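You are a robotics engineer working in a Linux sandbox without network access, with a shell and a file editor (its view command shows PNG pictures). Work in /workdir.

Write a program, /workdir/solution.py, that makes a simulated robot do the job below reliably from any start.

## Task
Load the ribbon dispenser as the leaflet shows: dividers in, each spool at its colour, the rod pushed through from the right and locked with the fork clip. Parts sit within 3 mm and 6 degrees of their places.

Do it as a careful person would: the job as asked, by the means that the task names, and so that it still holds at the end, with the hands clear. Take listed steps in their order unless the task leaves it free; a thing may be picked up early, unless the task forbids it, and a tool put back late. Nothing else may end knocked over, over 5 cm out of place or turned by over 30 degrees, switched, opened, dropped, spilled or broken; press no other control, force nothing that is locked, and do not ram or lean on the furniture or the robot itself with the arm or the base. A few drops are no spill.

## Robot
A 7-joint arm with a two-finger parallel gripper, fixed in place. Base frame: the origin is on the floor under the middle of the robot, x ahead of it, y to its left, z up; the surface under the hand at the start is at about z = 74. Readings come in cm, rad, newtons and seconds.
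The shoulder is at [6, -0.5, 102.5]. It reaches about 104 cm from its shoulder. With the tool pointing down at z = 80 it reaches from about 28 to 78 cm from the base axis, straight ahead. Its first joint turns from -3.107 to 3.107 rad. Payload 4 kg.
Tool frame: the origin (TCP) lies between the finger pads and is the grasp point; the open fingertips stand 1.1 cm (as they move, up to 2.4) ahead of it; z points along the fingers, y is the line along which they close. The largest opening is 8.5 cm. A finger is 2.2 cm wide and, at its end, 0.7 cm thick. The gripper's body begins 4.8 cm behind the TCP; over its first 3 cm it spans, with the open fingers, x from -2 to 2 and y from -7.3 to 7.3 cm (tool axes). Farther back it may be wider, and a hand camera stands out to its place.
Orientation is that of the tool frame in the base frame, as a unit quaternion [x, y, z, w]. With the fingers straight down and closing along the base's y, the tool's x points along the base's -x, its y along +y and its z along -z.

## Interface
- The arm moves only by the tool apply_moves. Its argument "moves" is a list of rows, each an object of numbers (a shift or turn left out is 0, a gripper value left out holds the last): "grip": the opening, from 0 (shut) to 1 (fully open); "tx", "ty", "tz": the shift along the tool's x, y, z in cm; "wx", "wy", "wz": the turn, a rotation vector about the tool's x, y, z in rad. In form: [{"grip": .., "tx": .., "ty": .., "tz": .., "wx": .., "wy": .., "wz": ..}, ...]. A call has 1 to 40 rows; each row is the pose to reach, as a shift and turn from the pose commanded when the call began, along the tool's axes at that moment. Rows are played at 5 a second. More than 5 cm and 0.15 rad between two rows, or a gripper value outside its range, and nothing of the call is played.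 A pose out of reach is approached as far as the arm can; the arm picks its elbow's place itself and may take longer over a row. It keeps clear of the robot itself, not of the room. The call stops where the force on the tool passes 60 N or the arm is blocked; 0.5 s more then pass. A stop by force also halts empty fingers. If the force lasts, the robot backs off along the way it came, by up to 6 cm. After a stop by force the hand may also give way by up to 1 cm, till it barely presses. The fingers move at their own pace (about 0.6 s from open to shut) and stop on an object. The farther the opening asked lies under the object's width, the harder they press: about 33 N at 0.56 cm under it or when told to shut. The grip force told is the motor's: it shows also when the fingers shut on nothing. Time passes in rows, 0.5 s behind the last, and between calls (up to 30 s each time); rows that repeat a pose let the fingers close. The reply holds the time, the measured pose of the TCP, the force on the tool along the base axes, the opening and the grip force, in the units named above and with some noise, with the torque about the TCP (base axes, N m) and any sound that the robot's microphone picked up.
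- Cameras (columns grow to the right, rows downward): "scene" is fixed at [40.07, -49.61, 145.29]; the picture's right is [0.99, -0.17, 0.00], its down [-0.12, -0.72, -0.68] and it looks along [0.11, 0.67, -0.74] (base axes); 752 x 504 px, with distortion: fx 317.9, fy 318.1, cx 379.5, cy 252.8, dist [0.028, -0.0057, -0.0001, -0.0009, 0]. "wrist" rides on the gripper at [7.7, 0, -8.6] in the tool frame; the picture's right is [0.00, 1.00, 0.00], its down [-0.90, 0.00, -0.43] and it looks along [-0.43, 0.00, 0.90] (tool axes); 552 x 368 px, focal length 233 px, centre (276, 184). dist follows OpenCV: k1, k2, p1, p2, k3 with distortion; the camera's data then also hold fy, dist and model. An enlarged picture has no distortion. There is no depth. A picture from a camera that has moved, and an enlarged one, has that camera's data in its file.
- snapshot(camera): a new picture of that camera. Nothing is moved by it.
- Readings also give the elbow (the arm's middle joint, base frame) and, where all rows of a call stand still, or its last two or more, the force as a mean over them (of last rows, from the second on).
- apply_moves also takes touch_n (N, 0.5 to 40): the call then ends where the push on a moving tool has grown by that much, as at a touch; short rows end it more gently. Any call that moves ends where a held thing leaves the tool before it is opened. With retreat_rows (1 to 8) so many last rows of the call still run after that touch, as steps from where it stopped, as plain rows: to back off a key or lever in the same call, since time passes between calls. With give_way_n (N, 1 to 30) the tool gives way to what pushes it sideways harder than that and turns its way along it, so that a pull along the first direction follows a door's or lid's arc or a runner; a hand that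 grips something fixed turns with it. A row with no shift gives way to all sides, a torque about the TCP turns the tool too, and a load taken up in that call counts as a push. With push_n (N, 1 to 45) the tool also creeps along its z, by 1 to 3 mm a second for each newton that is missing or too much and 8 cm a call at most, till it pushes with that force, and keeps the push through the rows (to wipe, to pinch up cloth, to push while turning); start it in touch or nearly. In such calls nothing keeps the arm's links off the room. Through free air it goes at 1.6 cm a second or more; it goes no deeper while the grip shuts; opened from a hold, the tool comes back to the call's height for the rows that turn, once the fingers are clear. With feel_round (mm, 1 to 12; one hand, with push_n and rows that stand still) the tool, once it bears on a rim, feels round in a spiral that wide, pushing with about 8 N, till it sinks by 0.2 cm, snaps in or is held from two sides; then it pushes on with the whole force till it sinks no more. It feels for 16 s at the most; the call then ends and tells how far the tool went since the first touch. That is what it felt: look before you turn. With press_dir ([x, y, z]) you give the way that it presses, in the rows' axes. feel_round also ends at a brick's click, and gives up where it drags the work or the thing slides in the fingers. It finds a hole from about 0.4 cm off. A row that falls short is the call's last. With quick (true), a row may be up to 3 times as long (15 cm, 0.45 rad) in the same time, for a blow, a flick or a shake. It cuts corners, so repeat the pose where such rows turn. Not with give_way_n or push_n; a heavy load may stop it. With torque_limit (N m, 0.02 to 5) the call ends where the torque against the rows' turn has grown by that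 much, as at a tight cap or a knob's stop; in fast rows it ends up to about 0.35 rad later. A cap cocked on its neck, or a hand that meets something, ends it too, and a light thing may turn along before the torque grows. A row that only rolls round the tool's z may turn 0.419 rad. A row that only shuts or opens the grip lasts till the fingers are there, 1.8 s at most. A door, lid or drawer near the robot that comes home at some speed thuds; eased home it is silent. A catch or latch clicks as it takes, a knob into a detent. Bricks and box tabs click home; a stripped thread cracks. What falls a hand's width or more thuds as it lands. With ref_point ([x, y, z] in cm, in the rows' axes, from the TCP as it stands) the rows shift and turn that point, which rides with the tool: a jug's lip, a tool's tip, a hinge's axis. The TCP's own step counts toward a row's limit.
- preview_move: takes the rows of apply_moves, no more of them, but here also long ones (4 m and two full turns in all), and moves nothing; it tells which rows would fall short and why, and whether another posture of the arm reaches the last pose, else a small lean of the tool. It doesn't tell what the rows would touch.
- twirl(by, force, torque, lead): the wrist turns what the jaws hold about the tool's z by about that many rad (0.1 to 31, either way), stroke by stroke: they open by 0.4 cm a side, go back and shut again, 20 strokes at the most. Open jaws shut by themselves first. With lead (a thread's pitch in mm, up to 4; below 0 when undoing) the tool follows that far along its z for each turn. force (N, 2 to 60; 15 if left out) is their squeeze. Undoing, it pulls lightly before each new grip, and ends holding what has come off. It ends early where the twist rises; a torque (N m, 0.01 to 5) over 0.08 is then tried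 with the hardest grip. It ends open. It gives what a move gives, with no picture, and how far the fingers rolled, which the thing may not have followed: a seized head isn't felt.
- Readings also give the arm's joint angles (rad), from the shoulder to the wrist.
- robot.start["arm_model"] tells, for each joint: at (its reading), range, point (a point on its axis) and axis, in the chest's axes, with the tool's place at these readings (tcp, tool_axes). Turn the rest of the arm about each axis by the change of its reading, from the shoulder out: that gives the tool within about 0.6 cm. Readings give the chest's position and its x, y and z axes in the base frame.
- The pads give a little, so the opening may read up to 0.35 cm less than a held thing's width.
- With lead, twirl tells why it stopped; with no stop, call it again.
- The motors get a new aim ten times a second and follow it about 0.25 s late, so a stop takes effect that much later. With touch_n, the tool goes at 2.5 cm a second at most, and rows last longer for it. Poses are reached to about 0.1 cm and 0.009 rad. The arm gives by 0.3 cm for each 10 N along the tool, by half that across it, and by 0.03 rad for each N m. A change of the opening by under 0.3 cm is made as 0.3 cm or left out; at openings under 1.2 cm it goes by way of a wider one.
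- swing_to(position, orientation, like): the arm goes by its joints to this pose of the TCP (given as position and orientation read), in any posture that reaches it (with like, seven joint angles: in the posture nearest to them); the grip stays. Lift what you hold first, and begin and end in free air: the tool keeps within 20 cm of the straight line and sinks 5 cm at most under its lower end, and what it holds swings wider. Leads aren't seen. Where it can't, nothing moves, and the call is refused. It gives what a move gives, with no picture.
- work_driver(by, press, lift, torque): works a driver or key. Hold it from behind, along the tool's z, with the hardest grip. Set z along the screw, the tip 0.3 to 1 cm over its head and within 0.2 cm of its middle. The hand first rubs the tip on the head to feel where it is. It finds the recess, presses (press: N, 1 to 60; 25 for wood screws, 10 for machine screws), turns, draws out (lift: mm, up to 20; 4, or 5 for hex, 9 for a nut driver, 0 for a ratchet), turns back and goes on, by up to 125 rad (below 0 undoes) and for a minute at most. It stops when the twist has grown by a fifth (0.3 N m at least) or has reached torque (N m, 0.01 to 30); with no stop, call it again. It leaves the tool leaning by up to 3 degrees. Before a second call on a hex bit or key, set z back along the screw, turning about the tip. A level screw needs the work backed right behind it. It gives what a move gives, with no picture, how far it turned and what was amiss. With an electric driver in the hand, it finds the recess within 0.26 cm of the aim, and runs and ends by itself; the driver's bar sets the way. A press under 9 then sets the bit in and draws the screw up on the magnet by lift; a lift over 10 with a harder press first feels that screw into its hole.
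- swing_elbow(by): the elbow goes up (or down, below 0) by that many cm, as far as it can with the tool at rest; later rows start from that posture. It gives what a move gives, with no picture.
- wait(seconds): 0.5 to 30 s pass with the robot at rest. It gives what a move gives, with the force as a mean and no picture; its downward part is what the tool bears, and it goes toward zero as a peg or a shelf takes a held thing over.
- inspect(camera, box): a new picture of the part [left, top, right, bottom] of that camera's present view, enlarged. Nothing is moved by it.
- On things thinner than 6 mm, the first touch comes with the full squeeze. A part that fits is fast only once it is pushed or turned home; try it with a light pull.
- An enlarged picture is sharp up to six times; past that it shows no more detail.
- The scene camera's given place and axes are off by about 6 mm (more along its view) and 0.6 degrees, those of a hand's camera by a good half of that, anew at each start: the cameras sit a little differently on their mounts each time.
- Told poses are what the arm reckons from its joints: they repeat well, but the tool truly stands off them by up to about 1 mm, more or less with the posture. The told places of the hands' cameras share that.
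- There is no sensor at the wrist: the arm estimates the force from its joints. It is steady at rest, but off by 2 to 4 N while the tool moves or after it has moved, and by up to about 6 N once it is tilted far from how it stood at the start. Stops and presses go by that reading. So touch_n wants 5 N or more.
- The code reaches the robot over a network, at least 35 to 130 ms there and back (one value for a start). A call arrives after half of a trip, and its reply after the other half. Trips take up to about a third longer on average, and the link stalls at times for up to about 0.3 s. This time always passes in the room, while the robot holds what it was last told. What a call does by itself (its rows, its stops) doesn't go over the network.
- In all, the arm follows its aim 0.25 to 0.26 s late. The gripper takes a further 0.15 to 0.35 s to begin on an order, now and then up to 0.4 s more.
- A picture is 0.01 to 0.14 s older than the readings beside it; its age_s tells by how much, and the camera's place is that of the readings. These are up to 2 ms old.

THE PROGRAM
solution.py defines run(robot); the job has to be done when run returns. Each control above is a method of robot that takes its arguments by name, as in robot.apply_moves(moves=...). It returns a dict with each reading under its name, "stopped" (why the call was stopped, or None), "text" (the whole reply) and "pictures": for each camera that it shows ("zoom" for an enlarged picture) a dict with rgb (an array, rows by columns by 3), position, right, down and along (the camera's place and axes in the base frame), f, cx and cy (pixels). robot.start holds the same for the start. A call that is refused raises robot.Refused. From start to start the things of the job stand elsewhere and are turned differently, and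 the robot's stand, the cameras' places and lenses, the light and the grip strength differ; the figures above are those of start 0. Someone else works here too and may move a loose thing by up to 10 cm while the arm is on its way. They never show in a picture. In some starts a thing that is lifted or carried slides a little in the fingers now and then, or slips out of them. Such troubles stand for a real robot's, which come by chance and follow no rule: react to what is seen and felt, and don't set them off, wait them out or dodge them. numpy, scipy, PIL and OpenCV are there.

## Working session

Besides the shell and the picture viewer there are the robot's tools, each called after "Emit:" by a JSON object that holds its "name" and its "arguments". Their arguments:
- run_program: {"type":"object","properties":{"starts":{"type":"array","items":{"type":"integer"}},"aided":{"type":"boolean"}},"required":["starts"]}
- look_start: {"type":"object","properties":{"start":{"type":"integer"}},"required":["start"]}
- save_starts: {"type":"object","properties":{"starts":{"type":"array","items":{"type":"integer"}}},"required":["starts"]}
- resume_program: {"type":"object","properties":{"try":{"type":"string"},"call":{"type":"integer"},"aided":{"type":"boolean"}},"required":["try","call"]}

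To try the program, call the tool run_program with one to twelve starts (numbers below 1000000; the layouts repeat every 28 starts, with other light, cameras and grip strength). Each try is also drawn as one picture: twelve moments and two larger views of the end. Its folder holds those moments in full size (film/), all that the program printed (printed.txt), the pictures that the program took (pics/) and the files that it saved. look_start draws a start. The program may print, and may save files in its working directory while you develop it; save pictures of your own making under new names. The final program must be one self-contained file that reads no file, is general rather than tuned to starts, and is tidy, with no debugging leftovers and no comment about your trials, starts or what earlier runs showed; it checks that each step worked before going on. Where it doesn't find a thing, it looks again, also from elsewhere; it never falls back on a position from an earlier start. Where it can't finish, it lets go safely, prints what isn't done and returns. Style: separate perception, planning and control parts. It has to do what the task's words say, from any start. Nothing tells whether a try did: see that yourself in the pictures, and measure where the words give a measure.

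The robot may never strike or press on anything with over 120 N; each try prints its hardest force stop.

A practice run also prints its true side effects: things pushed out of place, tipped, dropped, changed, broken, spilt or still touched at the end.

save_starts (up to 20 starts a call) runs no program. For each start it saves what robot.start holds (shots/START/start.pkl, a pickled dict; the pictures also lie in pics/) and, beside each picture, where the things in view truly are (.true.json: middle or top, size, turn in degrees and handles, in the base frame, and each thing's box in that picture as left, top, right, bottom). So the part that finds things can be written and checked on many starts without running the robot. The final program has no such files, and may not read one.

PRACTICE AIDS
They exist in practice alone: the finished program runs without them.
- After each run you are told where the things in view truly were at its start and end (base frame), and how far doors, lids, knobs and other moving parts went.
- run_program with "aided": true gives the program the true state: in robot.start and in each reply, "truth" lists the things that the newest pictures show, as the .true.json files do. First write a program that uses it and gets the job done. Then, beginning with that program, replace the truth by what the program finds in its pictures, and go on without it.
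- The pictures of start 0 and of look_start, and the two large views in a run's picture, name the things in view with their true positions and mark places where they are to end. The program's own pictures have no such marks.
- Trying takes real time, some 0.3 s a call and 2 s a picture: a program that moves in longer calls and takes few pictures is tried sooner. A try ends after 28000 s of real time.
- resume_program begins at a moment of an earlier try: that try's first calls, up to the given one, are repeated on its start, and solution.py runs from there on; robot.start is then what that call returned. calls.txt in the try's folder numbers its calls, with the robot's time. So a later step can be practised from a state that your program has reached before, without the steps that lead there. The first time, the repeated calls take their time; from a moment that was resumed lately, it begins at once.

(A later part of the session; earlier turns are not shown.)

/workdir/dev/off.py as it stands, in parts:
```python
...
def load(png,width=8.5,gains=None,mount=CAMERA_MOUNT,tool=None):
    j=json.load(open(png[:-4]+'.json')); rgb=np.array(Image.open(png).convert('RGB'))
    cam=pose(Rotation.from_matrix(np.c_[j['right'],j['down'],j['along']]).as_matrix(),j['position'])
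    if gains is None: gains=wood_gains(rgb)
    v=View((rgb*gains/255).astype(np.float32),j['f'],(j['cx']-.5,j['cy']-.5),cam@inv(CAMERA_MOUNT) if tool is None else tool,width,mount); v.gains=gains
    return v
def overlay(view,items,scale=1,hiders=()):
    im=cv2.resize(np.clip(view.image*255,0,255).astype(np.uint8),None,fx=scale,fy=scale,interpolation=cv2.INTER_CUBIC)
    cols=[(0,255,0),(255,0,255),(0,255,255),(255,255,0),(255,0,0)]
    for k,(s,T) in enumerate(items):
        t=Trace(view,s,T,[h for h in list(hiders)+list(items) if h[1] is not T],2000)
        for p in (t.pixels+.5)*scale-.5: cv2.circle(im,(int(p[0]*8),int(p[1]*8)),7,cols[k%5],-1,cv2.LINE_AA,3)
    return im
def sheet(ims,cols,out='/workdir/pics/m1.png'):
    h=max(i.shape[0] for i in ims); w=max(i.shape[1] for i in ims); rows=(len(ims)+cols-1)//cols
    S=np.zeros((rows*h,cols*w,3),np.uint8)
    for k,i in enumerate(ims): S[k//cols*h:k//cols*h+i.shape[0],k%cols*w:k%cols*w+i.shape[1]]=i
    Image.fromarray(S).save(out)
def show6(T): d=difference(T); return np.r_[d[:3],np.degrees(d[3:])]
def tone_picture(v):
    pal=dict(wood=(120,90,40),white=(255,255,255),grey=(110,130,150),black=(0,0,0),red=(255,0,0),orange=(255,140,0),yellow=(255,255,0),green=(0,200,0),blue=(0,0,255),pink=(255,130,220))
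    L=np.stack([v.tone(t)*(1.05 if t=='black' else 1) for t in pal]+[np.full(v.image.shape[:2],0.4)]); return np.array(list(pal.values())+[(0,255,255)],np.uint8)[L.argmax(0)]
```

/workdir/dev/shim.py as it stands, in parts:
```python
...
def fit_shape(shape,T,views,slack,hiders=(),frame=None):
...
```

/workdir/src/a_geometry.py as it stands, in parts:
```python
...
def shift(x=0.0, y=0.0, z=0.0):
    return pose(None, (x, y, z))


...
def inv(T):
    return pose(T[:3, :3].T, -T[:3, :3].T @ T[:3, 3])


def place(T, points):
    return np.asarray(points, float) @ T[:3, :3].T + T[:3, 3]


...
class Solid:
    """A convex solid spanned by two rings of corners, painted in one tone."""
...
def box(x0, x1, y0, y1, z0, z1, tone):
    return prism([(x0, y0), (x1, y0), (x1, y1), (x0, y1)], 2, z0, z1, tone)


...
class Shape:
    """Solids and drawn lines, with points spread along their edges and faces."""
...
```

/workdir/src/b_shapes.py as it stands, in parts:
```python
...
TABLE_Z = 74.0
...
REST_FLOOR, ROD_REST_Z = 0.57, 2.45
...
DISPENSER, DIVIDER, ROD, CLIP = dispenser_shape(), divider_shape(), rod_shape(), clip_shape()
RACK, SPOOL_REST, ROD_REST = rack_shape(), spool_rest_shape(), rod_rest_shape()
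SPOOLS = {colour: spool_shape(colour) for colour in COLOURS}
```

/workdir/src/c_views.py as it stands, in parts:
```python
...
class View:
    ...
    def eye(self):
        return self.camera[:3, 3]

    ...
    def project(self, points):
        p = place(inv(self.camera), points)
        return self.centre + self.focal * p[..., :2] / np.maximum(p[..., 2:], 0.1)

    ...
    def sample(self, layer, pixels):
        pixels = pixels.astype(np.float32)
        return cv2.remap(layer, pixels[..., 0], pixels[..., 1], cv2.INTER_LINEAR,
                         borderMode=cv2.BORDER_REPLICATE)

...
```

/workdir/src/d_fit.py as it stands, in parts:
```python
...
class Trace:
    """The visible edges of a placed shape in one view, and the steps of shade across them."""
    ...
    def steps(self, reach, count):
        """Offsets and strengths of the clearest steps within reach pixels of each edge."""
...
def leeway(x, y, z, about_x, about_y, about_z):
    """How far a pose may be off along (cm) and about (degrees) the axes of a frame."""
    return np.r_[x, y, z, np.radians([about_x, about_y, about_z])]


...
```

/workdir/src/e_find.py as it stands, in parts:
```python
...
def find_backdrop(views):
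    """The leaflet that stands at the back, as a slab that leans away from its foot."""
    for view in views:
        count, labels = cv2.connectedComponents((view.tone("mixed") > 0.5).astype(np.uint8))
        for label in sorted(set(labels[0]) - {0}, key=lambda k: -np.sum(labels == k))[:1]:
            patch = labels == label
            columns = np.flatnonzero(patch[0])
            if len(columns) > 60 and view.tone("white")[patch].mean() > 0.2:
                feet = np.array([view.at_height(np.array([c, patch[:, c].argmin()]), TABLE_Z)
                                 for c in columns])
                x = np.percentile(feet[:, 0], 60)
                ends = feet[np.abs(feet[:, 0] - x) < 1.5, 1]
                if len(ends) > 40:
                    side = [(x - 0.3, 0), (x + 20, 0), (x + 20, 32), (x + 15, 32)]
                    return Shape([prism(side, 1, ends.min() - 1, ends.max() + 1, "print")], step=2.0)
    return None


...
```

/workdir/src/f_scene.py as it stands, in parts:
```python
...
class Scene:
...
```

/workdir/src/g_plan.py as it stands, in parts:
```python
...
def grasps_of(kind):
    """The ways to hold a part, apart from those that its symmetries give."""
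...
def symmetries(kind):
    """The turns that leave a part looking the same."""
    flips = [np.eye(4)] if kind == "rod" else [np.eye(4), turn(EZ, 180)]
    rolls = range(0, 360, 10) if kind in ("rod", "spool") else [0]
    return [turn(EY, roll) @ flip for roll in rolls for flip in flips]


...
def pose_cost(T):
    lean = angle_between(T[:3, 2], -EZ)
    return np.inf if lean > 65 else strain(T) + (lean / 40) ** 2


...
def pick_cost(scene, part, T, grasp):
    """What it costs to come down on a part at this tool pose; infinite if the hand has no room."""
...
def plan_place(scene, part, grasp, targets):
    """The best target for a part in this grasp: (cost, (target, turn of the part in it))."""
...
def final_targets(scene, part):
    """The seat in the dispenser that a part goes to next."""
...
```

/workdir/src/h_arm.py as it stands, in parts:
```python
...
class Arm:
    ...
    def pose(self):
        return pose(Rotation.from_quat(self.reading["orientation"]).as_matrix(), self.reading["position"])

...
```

```bash
cd /workdir; L=runs/013_start1/log.txt; wc -l $L; head -75 $L | cut -c1-150; tail -1 $L
```

```text
627 runs/013_start1/log.txt
work @0 t0 
   swing @2
   find_fixture dispenser #3 [61.62 -6.04 74.04 | 0.0 0.0 -4.1] e0.67 t0.83 s1.00
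   find_fixture rack #7 [44.93 4.69 74.00 | 0.0 0.0 11.0] e0.27 t0.43 s0.95
   find_fixture spool_rest #11 [49.11 -59.16 74.00 | 0.0 0.0 -0.2] e0.17 t0.22 s0.49
   find_fixture rod_rest #15 [44.75 -19.55 74.00 | 0.0 0.0 169.9] e0.56 t0.89 s1.00
   fit#16 calibrate dispenser [2, 3, 4] d [0.18 -0.18 0.07 | 0.0 0.0 0.3] e0.41 t0.74 s1.00
   fit#17 calibrate dispenser [2, 3, 4] d [-0.17 0.14 0.00 | 0.0 0.0 -0.1] e0.35 t0.70 s1.00
   fit#18 look_over rack [6, 7] d [0.80 0.04 -0.01 | 0.0 0.0 -0.0] e0.16 t0.33 s1.00
SETBACK @16 the divider rest is not where it was
work @16 t32 
   find_fixture dispenser #22 [61.80 -6.31 73.96 | 0.0 0.0 -4.0] e0.61 t0.81 s1.00
   find_fixture rack #26 [45.25 4.08 73.99 | 0.0 0.0 11.0] e0.24 t0.35 s0.96
   find_fixture spool_rest #30 [45.51 6.47 73.92 | 0.0 0.0 10.9] e0.49 t0.43 s0.96
   find_fixture rod_rest #34 [44.86 -20.75 73.97 | 0.0 0.0 170.2] e0.57 t0.86 s1.00
   fit#35 look_over dispenser [10, 11] d [-0.17 0.02 -0.02 | 0.0 0.0 0.2] e0.67 t0.82 s1.00
   fit#36 look_over dispenser [10, 11] d [-0.00 0.00 -0.00 | 0.0 0.0 -0.0] e0.67 t0.82 s1.00
   fit#37 look_over spool_rest [12, 13] d [-0.14 0.25 -0.02 | 0.0 0.0 0.2] e0.35 t0.40 s1.00
   find_seated red spool #41 [46.40 1.48 77.03 | 1.7 0.2 10.8] e0.74 t0.93 s1.00
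   find_seated yellow spool #44 [43.15 17.26 76.87 | -0.7 -0.1 11.6] e0.67 t0.81 s1.00
   find_seated green spool #48 [47.45 -3.87 77.03 | -0.1 -0.0 11.4] e0.71 t0.97 s0.97
   find_seated blue spool #52 [44.21 11.96 76.92 | -0.2 -0.0 11.1] e0.78 t0.87 s1.00
   find_seated pink spool #56 [45.32 6.67 76.97 | -0.2 -0.0 10.7] e0.75 t0.91 s1.00
   fit#57 look_over spool_rest [12, 13] d [0.00 -0.00 -0.03 | 0.0 0.0 0.0] e0.55 t0.91 s0.31
   fit#58 look_over rod_rest [14, 15] d [0.28 -0.15 -0.06 | 0.0 0.0 0.1] e0.40 t0.78 s1.00
   find_seated rod #61 [43.18 -28.58 76.40 | -0.6 0.1 -9.8] e0.68 t0.83 s1.00
   fit#62 look_over rod_rest [14, 15] d [0.01 0.01 -0.04 | 0.0 0.0 -0.0] e0.43 t0.90 s0.64
   find_loose divider #69 [73.53 -8.39 84.02 | 1.3 -116.3 -137.4] e0.21 t0.63 s1.00
   find_loose divider #76 [70.95 -1.67 75.31 | 24.5 29.8 -87.7] e0.33 t0.75 s1.00
   find_loose divider #83 [47.16 6.84 68.89 | 73.7 -61.9 -61.9] e0.00 t0.00 s0.00
   find_loose divider #90 [44.61 5.78 67.56 | -24.9 -39.8 -165.4] e0.00 t0.00 s0.00
   find_loose divider #97 [73.23 -13.31 75.81 | 0.4 -116.3 -137.1] e0.18 t0.79 s1.00
   find_loose divider #104 [73.60 -11.09 74.46 | -0.3 0.6 -0.4] e0.39 t0.98 s1.00
   find_loose divider #111 [47.15 6.83 68.86 | 73.7 -61.9 -61.9] e0.00 t0.00 s0.00
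   find_loose divider #118 [46.85 7.76 69.66 | 57.6 -78.2 -21.1] e0.00 t0.00 s0.00
   find_loose divider #125 [73.03 -5.79 80.23 | 24.0 114.7 108.8] e0.18 t0.75 s0.99
   find_loose divider #132 [75.84 -5.89 82.43 | -25.8 -98.9 -16.9] e0.17 t0.81 s1.00
   find_loose divider #139 [67.15 49.85 75.28 | 77.0 0.0 0.3] e0.15 t0.07 s1.00
   find_loose divider #146 [67.43 50.78 76.20 | -5.9 123.2 -13.9] e0.23 t0.26 s1.00
   find_loose divider #153 [42.00 5.67 68.80 | 64.3 76.6 76.6] e0.00 t0.00 s0.00
   find_loose divider #160 [44.37 5.73 67.72 | 4.1 -36.2 -163.4] e0.00 t0.00 s0.00
   find_loose divider #167 [73.86 0.17 83.39 | 76.0 0.6 0.2] e0.19 t0.62 s1.00
   find_loose divider #174 [73.04 -4.46 80.34 | -1.8 23.9 -9.4] e0.16 t0.75 s1.00
   find_loose divider #181 [70.45 47.38 74.35 | 46.3 -93.5 -81.3] e0.05 t0.15 s1.00
   find_loose divider #188 [71.79 50.51 74.55 | -7.2 -112.6 11.4] e0.16 t0.33 s1.00
   find_loose clip #195 [66.11 13.46 74.39 | 64.7 -69.3 -74.9] e0.57 t1.00 s1.00
pick @73 t141 divider w0.4 o1.7 c0.3 tool [71.27 -4.81 80.50 lean 21 final True
   fit#196 measure divider [36] d [0.01 -0.40 -0.00 | 11.1 1.2 7.6] e0.36 t0.56 s1.00
   fit#197 measure divider [36, 37] d [-0.11 0.06 -0.02 | -1.6 -2.0 -0.3] e0.23 t0.73 s1.00
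SETBACK @77 the divider is not where it should be
work @77 t148 
   find_fixture dispenser #201 [61.73 -6.21 74.02 | 0.0 0.0 -3.7] e0.66 t0.82 s1.00
   find_fixture rack #205 [44.88 5.17 73.99 | 0.0 0.0 11.3] e0.25 t0.42 s1.00
   find_fixture spool_rest #209 [45.43 6.62 73.96 | 0.0 0.0 11.2] e0.53 t0.49 s1.00
   find_fixture rod_rest #213 [44.83 -20.52 73.99 | 0.0 0.0 170.4] e0.64 t0.89 s0.88
   fit#214 look_over dispenser [40, 41] d [-0.10 -0.06 -0.06 | 0.0 0.0 0.0] e0.67 t0.84 s1.00
   fit#215 look_over dispenser [40, 41] d [-0.00 0.00 -0.01 | 0.0 0.0 -0.0] e0.67 t0.84 s1.00
   fit#216 look_over spool_rest [42, 43] d [-0.08 0.10 -0.02 | 0.0 0.0 -0.1] e0.35 t0.39 s1.00
   find_seated red spool #220 [46.39 1.46 76.94 | 1.3 0.1 10.9] e0.79 t0.93 s1.00
   find_seated yellow spool #223 [43.16 17.27 76.85 | -0.6 -0.1 11.6] e0.69 t0.81 s0.99
   find_seated green spool #227 [47.46 -3.90 76.91 | -0.1 -0.0 11.6] e0.73 t0.98 s0.97
   find_seated blue spool #231 [44.22 11.96 76.89 | -0.4 -0.0 11.3] e0.79 t0.87 s1.00
   find_seated pink spool #235 [45.31 6.68 76.91 | -0.2 -0.0 10.8] e0.74 t0.91 s1.00
   fit#236 look_over spool_rest [42, 43] d [0.00 -0.02 -0.03 | 0.0 0.0 0.0] e0.55 t0.92 s0.31
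   fit#237 look_over rod_rest [44, 45] d [0.18 0.02 -0.04 | 0.0 0.0 0.1] e0.32 t0.76 s1.00
   find_seated rod #240 [43.14 -28.59 76.32 | -0.4 0.0 -9.8] e0.65 t0.83 s0.99
   fit#241 look_over rod_rest [44, 45] d [0.04 0.03 -0.06 | 0.0 0.0 -0.0] e0.40 t0.90 s0.63
   find_loose divider #248 [43.44 7.95 67.97 | 89.0 15.7 15.7] e0.00 t0.00 s0.00
   find_loose divider #255 [46.55 7.22 69.86 | 57.6 -78.2 -21.1] e0.00 t0.00 s0.00
   find_loose divider #262 [67.33 49.68 74.05 | 0.3 -107.5 -144.0] e0.17 t0.11 s1.00
   find_loose divider #269 [67.29 50.57 74.87 | -6.9 119.5 -11.5] e0.22 t0.33 s1.00
   find_loose divider #276 [70.09 -9.79 74.38 | 66.0 67.6 70.4] e0.24 t0.76 s1.00
   find_loose divider #283 [73.57 -11.07 74.48 | -0.3 -0.3 -0.2] e0.45 t0.99 s1.00
   find_loose divider #290 [46.42 7.29 68.19 | 73.7 -61.9 -61.9] e0.00 t0.00 s0.00
   find_loose divider #297 [46.62 7.36 70.29 | 57.6 -78.2 -21.1] e0.00 t0.00 s0.00
cpu 363 calls 980 pics 427
```

```bash
cd /workdir; cat >> dev/off.py <<'E'
SH=dict(dispenser=DISPENSER,divider=DIVIDER,rod=ROD,clip=CLIP,rack=RACK,spool_rest=SPOOL_REST,rod_rest=ROD_REST,**SPOOLS)
class Run:
    def __init__(s,name):
        s.dir=glob.glob(f'/workdir/runs/{name}*')[0]; s.d=pickle.load(open(s.dir+'/dev.pkl','rb'))
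        s.files=[f for f in sorted(glob.glob(s.dir+'/pics/*.png'),key=lambda f:int(os.path.basename(f).split('_')[0])) if not os.path.basename(f).startswith('000_')]
        s.files=s.files[-len(s.d['views']):] if len(s.files)>len(s.d['views']) else s.files
    def view(s,k,mount=None):
        m=s.d['views'][k]; return load(s.files[k],m['width'],m['gains'],m['mount'] if mount is None else mount,m['tool'])
    def fit(s,n):
        f=dict(s.d['fits'][n]); f['shape']=SH[f['shape']]; f['hiders']=[(SH[a],T) for a,T in f['hiders'] if a in SH]; f['vs']=[s.view(k) for k in f['views']]; return f
    def show(s,n,scale=1,both=False):
        f=s.fit(n); return [overlay(v,[(f['shape'],f['pose'])]+([(f['shape'],f['T'])] if both else []),scale,f['hiders']) for v in f['vs']]
    def refit(s,n,slack=None):
        f=s.fit(n); return fit_shape(f['shape'],f['T'],f['vs'],f['slack'] if slack is None else slack,f['hiders'],f['frame'])
E
cat > dev/q.py <<'E'
exec(open('/workdir/dev/off.py').read())
R=Run('013'); print(len(R.files),len(R.d['views']))
S=R.d['states'][0]; print(S['leaf'])
v=[R.view(0),R.view(1)]
sheet([overlay(x,[]) for x in v]+[tone_picture(x) for x in v],2)
E
python3 dev/q.py; grep -n -A14 "yellow spool w" runs/013_start1/log.txt | head -30 | cut -c1-150; tail -42 runs/013_start1/log.txt | cut -c1-170
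```

```text
427 427
[[ 78.41 -29.46   0.  ]
 [ 98.71 -29.46   0.  ]
 [ 98.71 -29.46  32.  ]
 [ 93.71 -29.46  32.  ]
 [ 78.41  16.3    0.  ]
 [ 98.71  16.3    0.  ]
 [ 98.71  16.3   32.  ]
 [ 93.71  16.3   32.  ]]
406:pick @615 t1037 yellow spool w4.9 o6.8 c0.0 tool [43.16 17.28 78.48 lean 1 final True
407-   fit#1427 measure yellow [284] d [0.07 -0.01 0.18 | 0.9 -0.0 -0.3] e0.79 t0.78 s1.00
408-   fit#1428 measure yellow [284, 285] d [0.03 -0.02 -0.08 | 0.2 -0.0 -0.0] e0.78 t0.74 s1.00
409-   fit#1429 measure_held yellow [286] d [0.03 -0.00 0.03 | -0.0 -0.2 -0.0] e0.77 t0.55 s1.00
410-SETBACK @624 the yellow spool does not sit in the fingers as it should
411-work @624 t1049 
412-   find_fixture dispenser #1433 [61.71 -6.21 73.99 | 0.0 0.0 -3.6] e0.69 t0.48 s1.00
413-   find_fixture rack #1437 [44.94 8.42 74.00 | 0.0 0.0 11.2] e0.26 t0.45 s0.90
414-   find_fixture spool_rest #1441 [45.15 51.48 73.99 | 0.0 0.0 90.3] e0.15 t0.11 s0.51
415-   find_fixture rod_rest #1445 [44.82 -20.55 73.98 | 0.0 0.0 170.1] e0.61 t0.89 s1.00
416-   fit#1446 look_over dispenser [289, 290] d [-0.06 -0.12 -0.01 | 0.0 0.0 -0.2] e0.68 t0.66 s0.70
417-   find_seated rod #1447 [61.02 -13.54 77.76 | -0.1 0.0 -4.1] e0.13 t0.76 s0.51
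418-   fit#1448 look_over dispenser [289, 290] d [-0.00 0.00 -0.00 | 0.0 0.0 0.0] e0.68 t0.68 s0.68
419-   find_seated rod #1449 [61.25 -13.55 77.76 | -0.2 0.0 -4.0] e0.13 t0.76 s0.51
420-   fit#1450 look_over rack [291, 292] d [0.13 -0.06 -0.01 | 0.0 0.0 0.1] e0.25 t0.50 s1.00
--
533:pick @807 t1328 yellow spool w4.9 o6.8 c0.0 tool [46.22 1.90 78.64  lean 0 final True
534-   fit#1731 measure yellow [373] d [-0.01 -0.01 -0.00 | 0.0 0.0 0.0] e0.74 t0.79 s1.00
535-   fit#1732 measure yellow [373, 374] d [0.05 -0.02 -0.08 | 0.2 0.0 0.0] e0.71 t0.78 s1.00
536-   fit#1733 measure_held yellow [375] d [0.10 -0.00 -0.03 | 0.0 0.1 -0.2] e0.76 t0.60 s1.00
537-put @816 t1340 yellow spool
538-   fit#1734 measure_held yellow [376, 377] d [-0.00 -0.00 0.01 | 0.0 0.1 0.1] e0.80 t0.64 s1.00
539-   fit#1735 measure_fixture dispenser [376, 377] d [0.04 0.07 0.07 | 0.0 0.0 0.0] e0.81 t0.79 s0.26
540-   glide @822 touch off [0.11 0.03 0.46] F [-0.1, 1.4, 4.1] 
541-let_go @822 t1349 lean 0 left [0.10 0.08 -0.03 | 0.2 0.2 -0.1]
542-   fit#1736 measure_fixture dispenser [378] d [-0.06 -0.04 0.00 | 0.0 0.0 -0.2] e0.75 t0.62 s0.24
543-   fit#1737 measure yellow [378] d [-0.02 0.03 0.09 | 0.4 0.0 0.2] e0.81 t0.83 s0.71
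544-pick @826 t1353 green spool w4.9 o6.8 c0.0 tool [47.45 -3.90 78.60 lean 0 final True
545-   fit#1738 measure green [379] d [-0.09 -0.05 0.09 | 0.0 -0.0 0.1] e0.82 t0.98 s1.00
546-   fit#1739 measure green [379, 380] d [0.05 -0.03 -0.11 | 0.3 0.0 0.0] e0.77 t0.96 s1.00
pick @903 t1486 clip w2.9 o4.0 c3.0 tool [67.25 13.32 76.44 lean 4 final False
   fit#1766 measure clip [403] d [-0.01 -0.10 0.02 | -2.4 -0.3 5.8] e0.70 t1.00 s1.00
   fit#1767 measure clip [403, 404] d [-0.00 0.08 0.08 | 0.9 0.2 -1.4] e0.61 t1.00 s1.00
   fit#1768 measure_held clip [405] d [-0.10 0.01 -0.06 | 1.1 1.4 -0.4] e0.75 t1.00 s1.00
put @912 t1501 clip
   fit#1769 measure_held clip [406] d [0.02 0.01 0.00 | 1.0 0.4 0.0] e0.76 t0.98 s1.00
let_go @917 t1512 lean 6 left [0.10 -0.05 -0.07 | 0.3 0.2 0.3]
   fit#1770 measure clip [407] d [-0.00 -0.21 0.01 | 1.5 0.3 3.1] e0.64 t1.00 s1.00
pick @921 t1517 clip w2.9 o4.0 c3.0 tool [42.91 -38.96 76.5 lean 18 final False
   fit#1771 measure clip [408] d [0.01 0.12 -0.13 | -2.8 0.1 -5.2] e0.63 t1.00 s1.00
   fit#1772 measure clip [408, 409] d [-0.02 -0.06 -0.05 | 0.3 0.0 0.5] e0.62 t1.00 s1.00
   fit#1773 measure_held clip [410] d [0.06 0.01 -0.07 | 1.1 0.5 -0.1] e0.64 t0.99 s1.00
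put @931 t1535 clip
   fit#1774 measure_held clip [411] d [0.03 -0.01 -0.05 | -0.3 0.3 -0.1] e0.63 t0.98 s1.00
   glide @936 touch off [ 0.08 -0.03  0.33] F [1.1, 1.2, 2.0] 
let_go @936 t1543 lean 16 left [-0.02 0.08 0.05 | -0.1 0.0 0.3]
   fit#1775 measure clip [412] d [-0.01 0.09 -0.04 | 1.1 -0.4 -2.4] e0.59 t1.00 s1.00
pick @940 t1547 clip w2.9 o4.4 c0.0 tool [40.47 -39.12 76.3 lean 40 final True
   fit#1776 measure clip [413] d [0.05 0.06 -0.10 | -0.5 0.0 0.9] e0.62 t1.00 s1.00
   fit#1777 measure clip [413, 414] d [-0.05 -0.14 0.13 | 0.8 0.2 0.9] e0.59 t1.00 s1.00
   fit#1778 measure_held clip [415] d [-0.04 0.02 0.24 | 0.1 -0.7 -0.4] e0.69 t1.00 s1.00
put @949 t1560 clip
   fit#1779 measure_held clip [416, 417] d [0.20 -0.03 -0.13 | -0.3 -0.4 -0.4] e0.61 t0.89 s1.00
   fit#1780 measure_fixture dispenser [416, 417] d [0.02 0.19 0.18 | 0.0 0.0 -0.0] e0.77 t0.73 s0.32
let_go @957 t1575 lean 46 left [-0.12 -0.08 0.07 | 0.3 -0.3 0.0]
   fit#1781 measure_fixture dispenser [418] d [0.08 0.03 -0.07 | 0.0 0.0 -0.1] e0.61 t0.82 s0.36
   fit#1782 measure clip [418] d [0.14 0.03 -0.28 | -1.1 0.1 -2.2] e0.53 t0.98 s0.79
SETBACK @961 the clip is not in its seat
work @961 t1580 
   find_fixture dispenser #1786 [61.71 -6.21 74.02 | 0.0 0.0 -3.6] e0.64 t0.46 s1.00
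   find_fixture rack #1790 [45.06 8.23 73.98 | 0.0 0.0 11.4] e0.23 t0.72 s1.00
   find_fixture spool_rest #1794 [45.45 6.59 73.97 | 0.0 0.0 11.3] e0.62 t0.97 s1.00
   find_fixture rod_rest #1798 [44.78 -20.52 74.00 | 0.0 0.0 -8.8] e0.65 t0.93 s0.85
   fit#1799 look_over dispenser [421, 422] d [-0.08 -0.11 -0.04 | 0.0 0.0 -0.1] e0.65 t0.77 s0.48
   find_seated clip #1802 [62.14 1.76 79.95 | -0.7 -0.2 -4.1] e0.80 t0.99 s0.59
   fit#1803 look_over dispenser [421, 422] d [0.00 -0.00 -0.01 | 0.0 0.0 0.0] e0.69 t0.82 s0.46
   fit#1804 look_over spool_rest [423, 424] d [-0.11 0.13 -0.07 | 0.0 0.0 0.1] e0.57 t0.99 s1.00
   fit#1805 look_over spool_rest [423, 424] d [-0.01 -0.04 -0.07 | 0.0 0.0 0.0] e0.60 t0.99 s1.00
   fit#1806 look_over rod_rest [425, 426] d [0.17 0.07 -0.06 | 0.0 0.0 -0.3] e0.37 t0.93 s1.00
   fit#1807 look_over rod_rest [425, 426] d [0.01 0.01 -0.04 | 0.0 0.0 -0.0] e0.38 t0.93 s1.00
finish @978 t1606 
cpu 363 calls 980 pics 427
```

View /workdir/pics/m1.png

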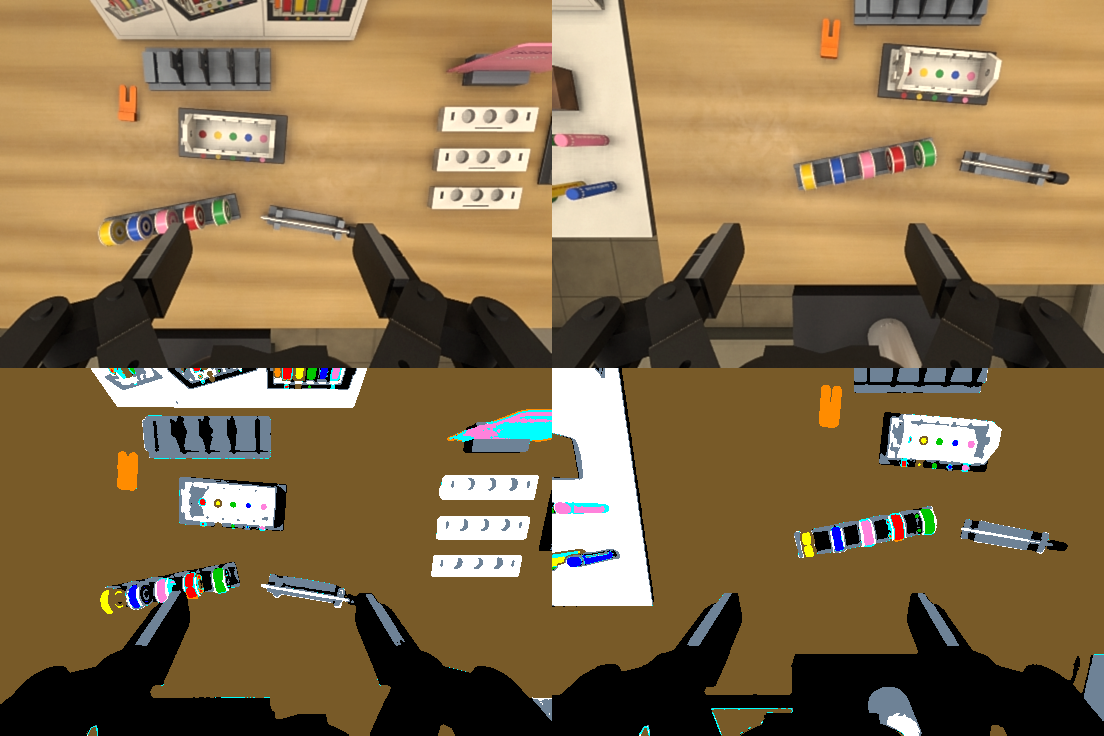

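```bash
cd /workdir; python3 - <<'E'
f='src/e_find.py'; s=open(f).read()
s=s.replace('side = [(x - 0.3, 0), (x + 20, 0), (x + 20, 32), (x + 15, 32)]','side = np.array([(-0.3, 0), (20, 0), (20, 32), (15, 32)]) + (x, TABLE_Z)')
open(f,'w').write(s)
E
cat > dev/q.py <<'E'
exec(open('/workdir/dev/off.py').read())
R=Run('013')
v=[R.view(286),R.view(377),R.view(418)]
sheet(R.show(1429)+R.show(1734)[1:]+R.show(1782)+[tone_picture(x) for x in v],3)
h,s,val=v[0].hsv
f=R.fit(1429); P=place(f['pose'],f['shape'].skin[(f['shape'].skin_tone=='yellow')&(f['shape'].skin_normal@place(inv(f['pose']),v[0].eye)>2)])
px=v[0].project(P)[None]
print([np.percentile(v[0].sample(l,px),[10,50,90]) for l in v[0].hsv])
E
python3 dev/q.py
```

```text
[array([40.44, 43.13, 44.14]), array([0.72, 0.83, 0.95]), array([0.17, 0.31, 0.47])]
```

View /workdir/pics/m1.png

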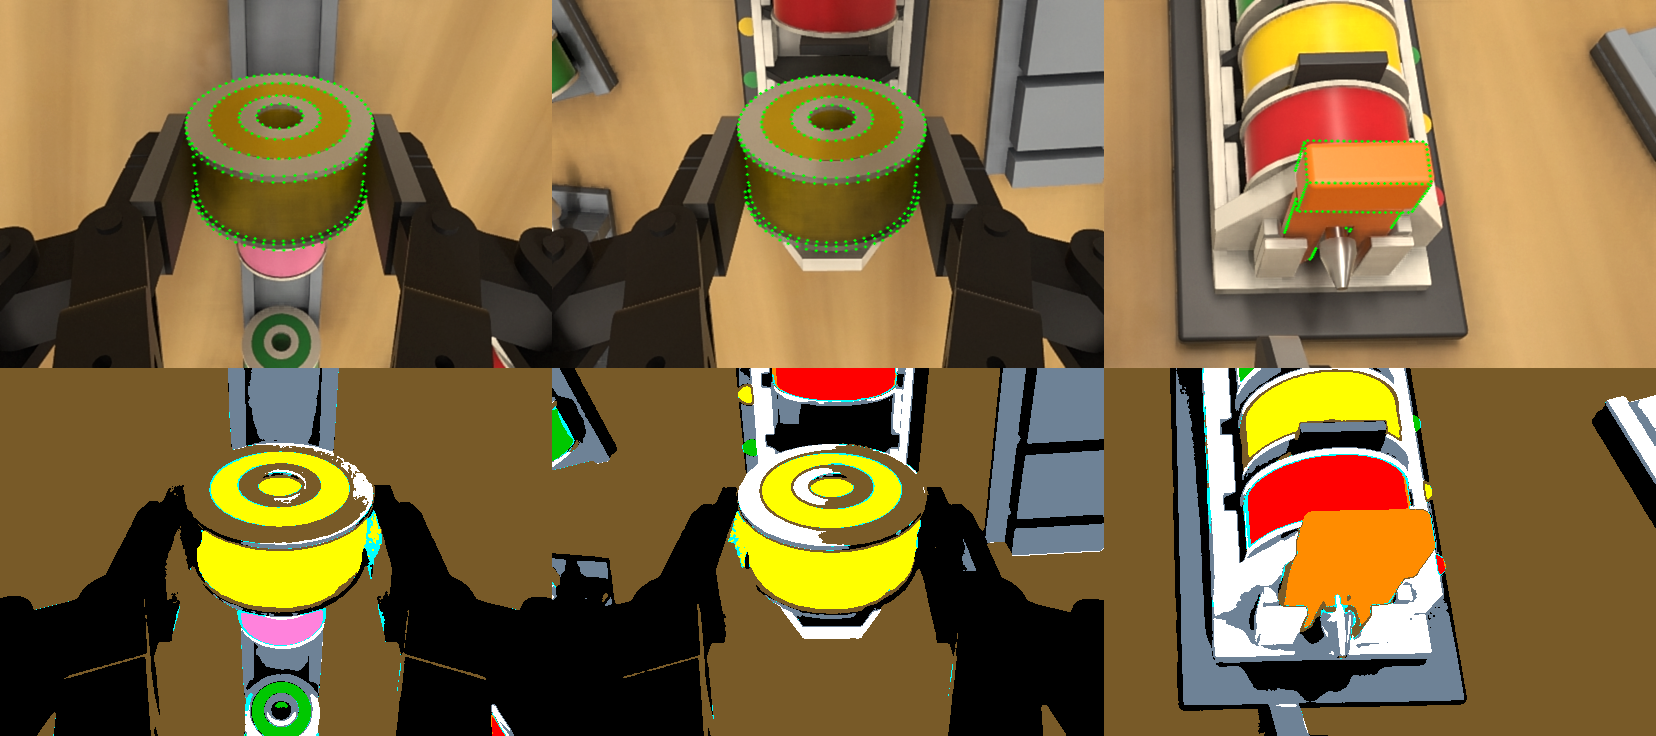

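```bash
cd /workdir; cat >> dev/off.py <<'E'
def scene_of(S):
    sc=Scene()
    for t,p in zip(sc.fixtures+[sc.leaflet]+sc.parts,S['poses']): t.pose=p
    if S['leaf'] is not None: sc.leaflet.shape=Shape([Solid(S['leaf'][:4],S['leaf'][4:],'print')],step=2.0)
    sc.bay_colours=S['colours']; sc.bare_spots=S['bare'].astype(float)
    if S['in_hand'] is not None: sc.in_hand=sc.parts[S['in_hand']]
    return sc
def state(R,call): return [s for s in R.d['states'] if s['call']==call][-1]
E
cat > dev/q.py <<'E'
exec(open('/workdir/dev/off.py').read())
R=Run('013')
sheet(R.show(1807,1.3)+R.show(1805,1.3),2)
for c in (903,921):
    sc=scene_of(state(R,c)); p=sc.clip; print(p.pose)
    T=final_targets(sc,p)
    for g in grasps_of('clip'):
        if g.to_seat and g.opening>4 or g.width<2 and g.to_seat:
            print(round(g.cost,1),g.tool[:3,2],'place %.1f'%plan_place(sc,p,g,T)[0],[('%.1f'%pose_cost(p.pose@t@g.tool),'%.1f'%pick_cost(sc,p,p.pose@t@g.tool,g)) for t in symmetries('clip') if (p.pose@t@g.tool)[2,2]<-0.4])
E
python3 dev/q.py
```

```text
[[-0.08  0.06 -0.99 66.12]
 [-1.   -0.02  0.08 13.44]
 [-0.01  1.    0.07 74.31]
 [ 0.    0.    0.    1.  ]]
0.8 [ 0.   -0.87 -0.5 ] place 2.9 [('1.2', 'inf')]
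0.3 [ 0.   -0.79 -0.62] place 2.3 [('inf', 'inf')]
0.0 [ 0.   -0.71 -0.71] place 1.8 [('inf', 'inf')]
0.5 [ 0.   -0.57 -0.82] place 1.0 [('inf', 'inf')]
0.5 [ 0.    0.57 -0.82] place 1.2 [('inf', 'inf')]
0.0 [ 0.    0.71 -0.71] place 2.1 [('inf', 'inf')]
0.3 [ 0.    0.79 -0.62] place 2.7 [('inf', 'inf')]
0.8 [ 0.    0.87 -0.5 ] place 3.4 [('1.2', 'inf')]
3.6 [ 0.71  0.   -0.71] place inf []
3.0 [ 0.34  0.   -0.94] place 1.8 []
2.5 [ 0.  0. -1.] place 0.8 []
3.0 [-0.34  0.   -0.94] place 1.6 []
3.6 [-0.71  0.   -0.71] place inf []
[[  0.01   0.05  -1.    42.04]
 [ -1.     0.06  -0.01 -39.11]
 [  0.06   1.     0.05  74.27]
 [  0.     0.     0.     1.  ]]
0.8 [ 0.   -0.87 -0.5 ] place 2.9 [('0.7', 'inf')]
0.3 [ 0.   -0.79 -0.62] place 2.3 [('1.7', 'inf')]
0.0 [ 0.   -0.71 -0.71] place 1.8 [('inf', 'inf')]
0.5 [ 0.   -0.57 -0.82] place 1.0 [('inf', 'inf')]
0.5 [ 0.    0.57 -0.82] place 1.2 [('2.1', 'inf')]
0.0 [ 0.    0.71 -0.71] place 2.1 [('1.5', 'inf')]
0.3 [ 0.    0.79 -0.62] place 2.7 [('1.0', 'inf')]
0.8 [ 0.    0.87 -0.5 ] place 3.4 [('0.6', 'inf')]
3.6 [ 0.71  0.   -0.71] place inf []
3.0 [ 0.34  0.   -0.94] place 1.8 []
2.5 [ 0.  0. -1.] place 0.8 []
3.0 [-0.34  0.   -0.94] place 1.6 []
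3.6 [-0.71  0.   -0.71] place inf []
```

View /workdir/pics/m1.png

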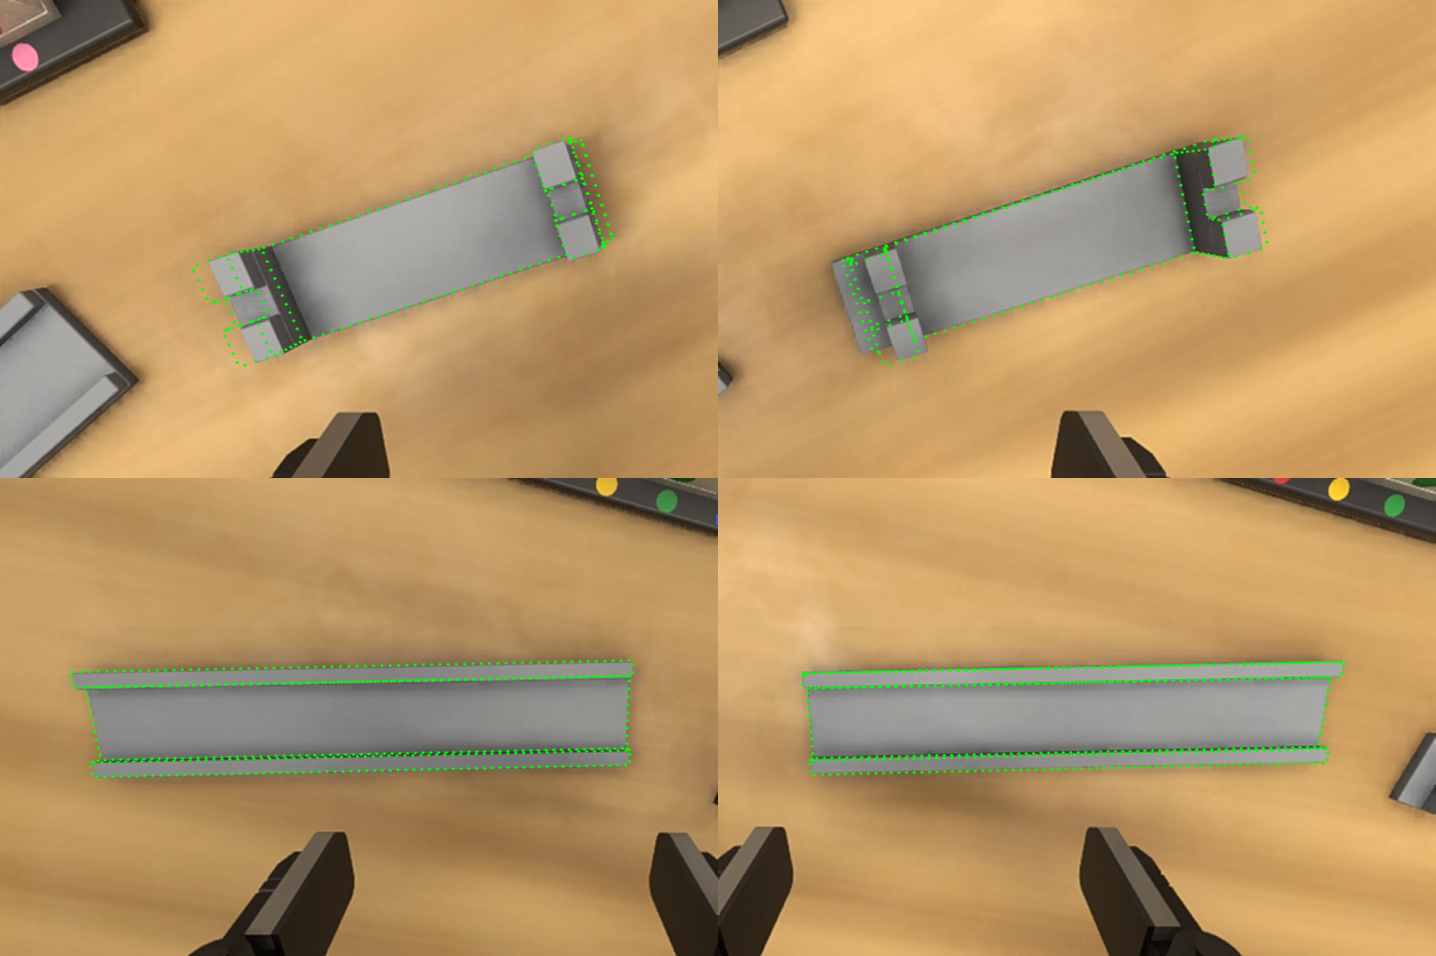

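```bash
cd /workdir; cat > dev/q.py <<'E'
exec(open('/workdir/dev/off.py').read())
R=Run('013'); f=R.fit(1807); vs=f['vs']+R.fit(58)['vs']
def shape(p):
    a0,a1,c,h,top,w,n,nz=p
    s=[box(-w,w,-a0,a1,0,REST_FLOOR,'grey')]
    for k in(-1,1):
        s.append(box(-n,n,k*(c-h),k*(c+h),REST_FLOOR,nz,'grey')); s+=[box(t*n,t*w,k*(c-h),k*(c+h),REST_FLOOR,top,'grey') for t in(-1,1)]
    return Shape(s,step=0.3)
def score(p,T):
    S=shape(p); r=[]
    for v in vs[:2]:
        t=Trace(v,S,T,[]); w,st=t.steps(8,3); r+=list(np.max(st*np.exp(-0.5*(w/1.5)**2),1))
    return np.mean(r)
p=np.array([7.2,8.2,6.1,0.68,2.78,1.97,0.55,1.95]); T=f['pose']@shift(0,-0.15,0)
for it in range(4):
    T=fit_shape(shape(p),T,vs[:2],leeway(.3,.5,.02,0,0,1)).pose
    for i in range(len(p)):
        ds=np.linspace(-1,1,11)*(0.8 if i<2 else 0.2)/(1+it); p[i]+=ds[np.argmax([score(p+d*np.eye(len(p))[i],T) for d in ds])]
    print(p,score(p,T),show6(T))
sheet([overlay(v,[(shape(p),T)],1.3) for v in vs],2)
print(show6(inv(T)@R.fit(61)['pose']))
E
python3 dev/q.py
```

```text
[8.   7.56 6.1  0.68 2.7  1.97 0.63 1.99] 0.5679707965359174 [ 44.56 -20.68  73.9    0.     0.   170.93]
[8.   7.48 6.12 0.68 2.6  1.95 0.67 2.09] 0.5856024868838966 [ 44.56 -20.66  73.89   0.     0.   170.71]
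[8.   7.48 6.13 0.67 2.53 1.96 0.67 2.16] 0.5996696515372237 [ 44.56 -20.65  73.87   0.     0.   170.72]
[8.   7.52 6.13 0.66 2.57 1.96 0.67 2.21] 0.6089634716464564 [ 44.55 -20.65  73.85   0.     0.   170.72]
[  0.1    9.41   2.41  -0.    -0.82 179.54]
```

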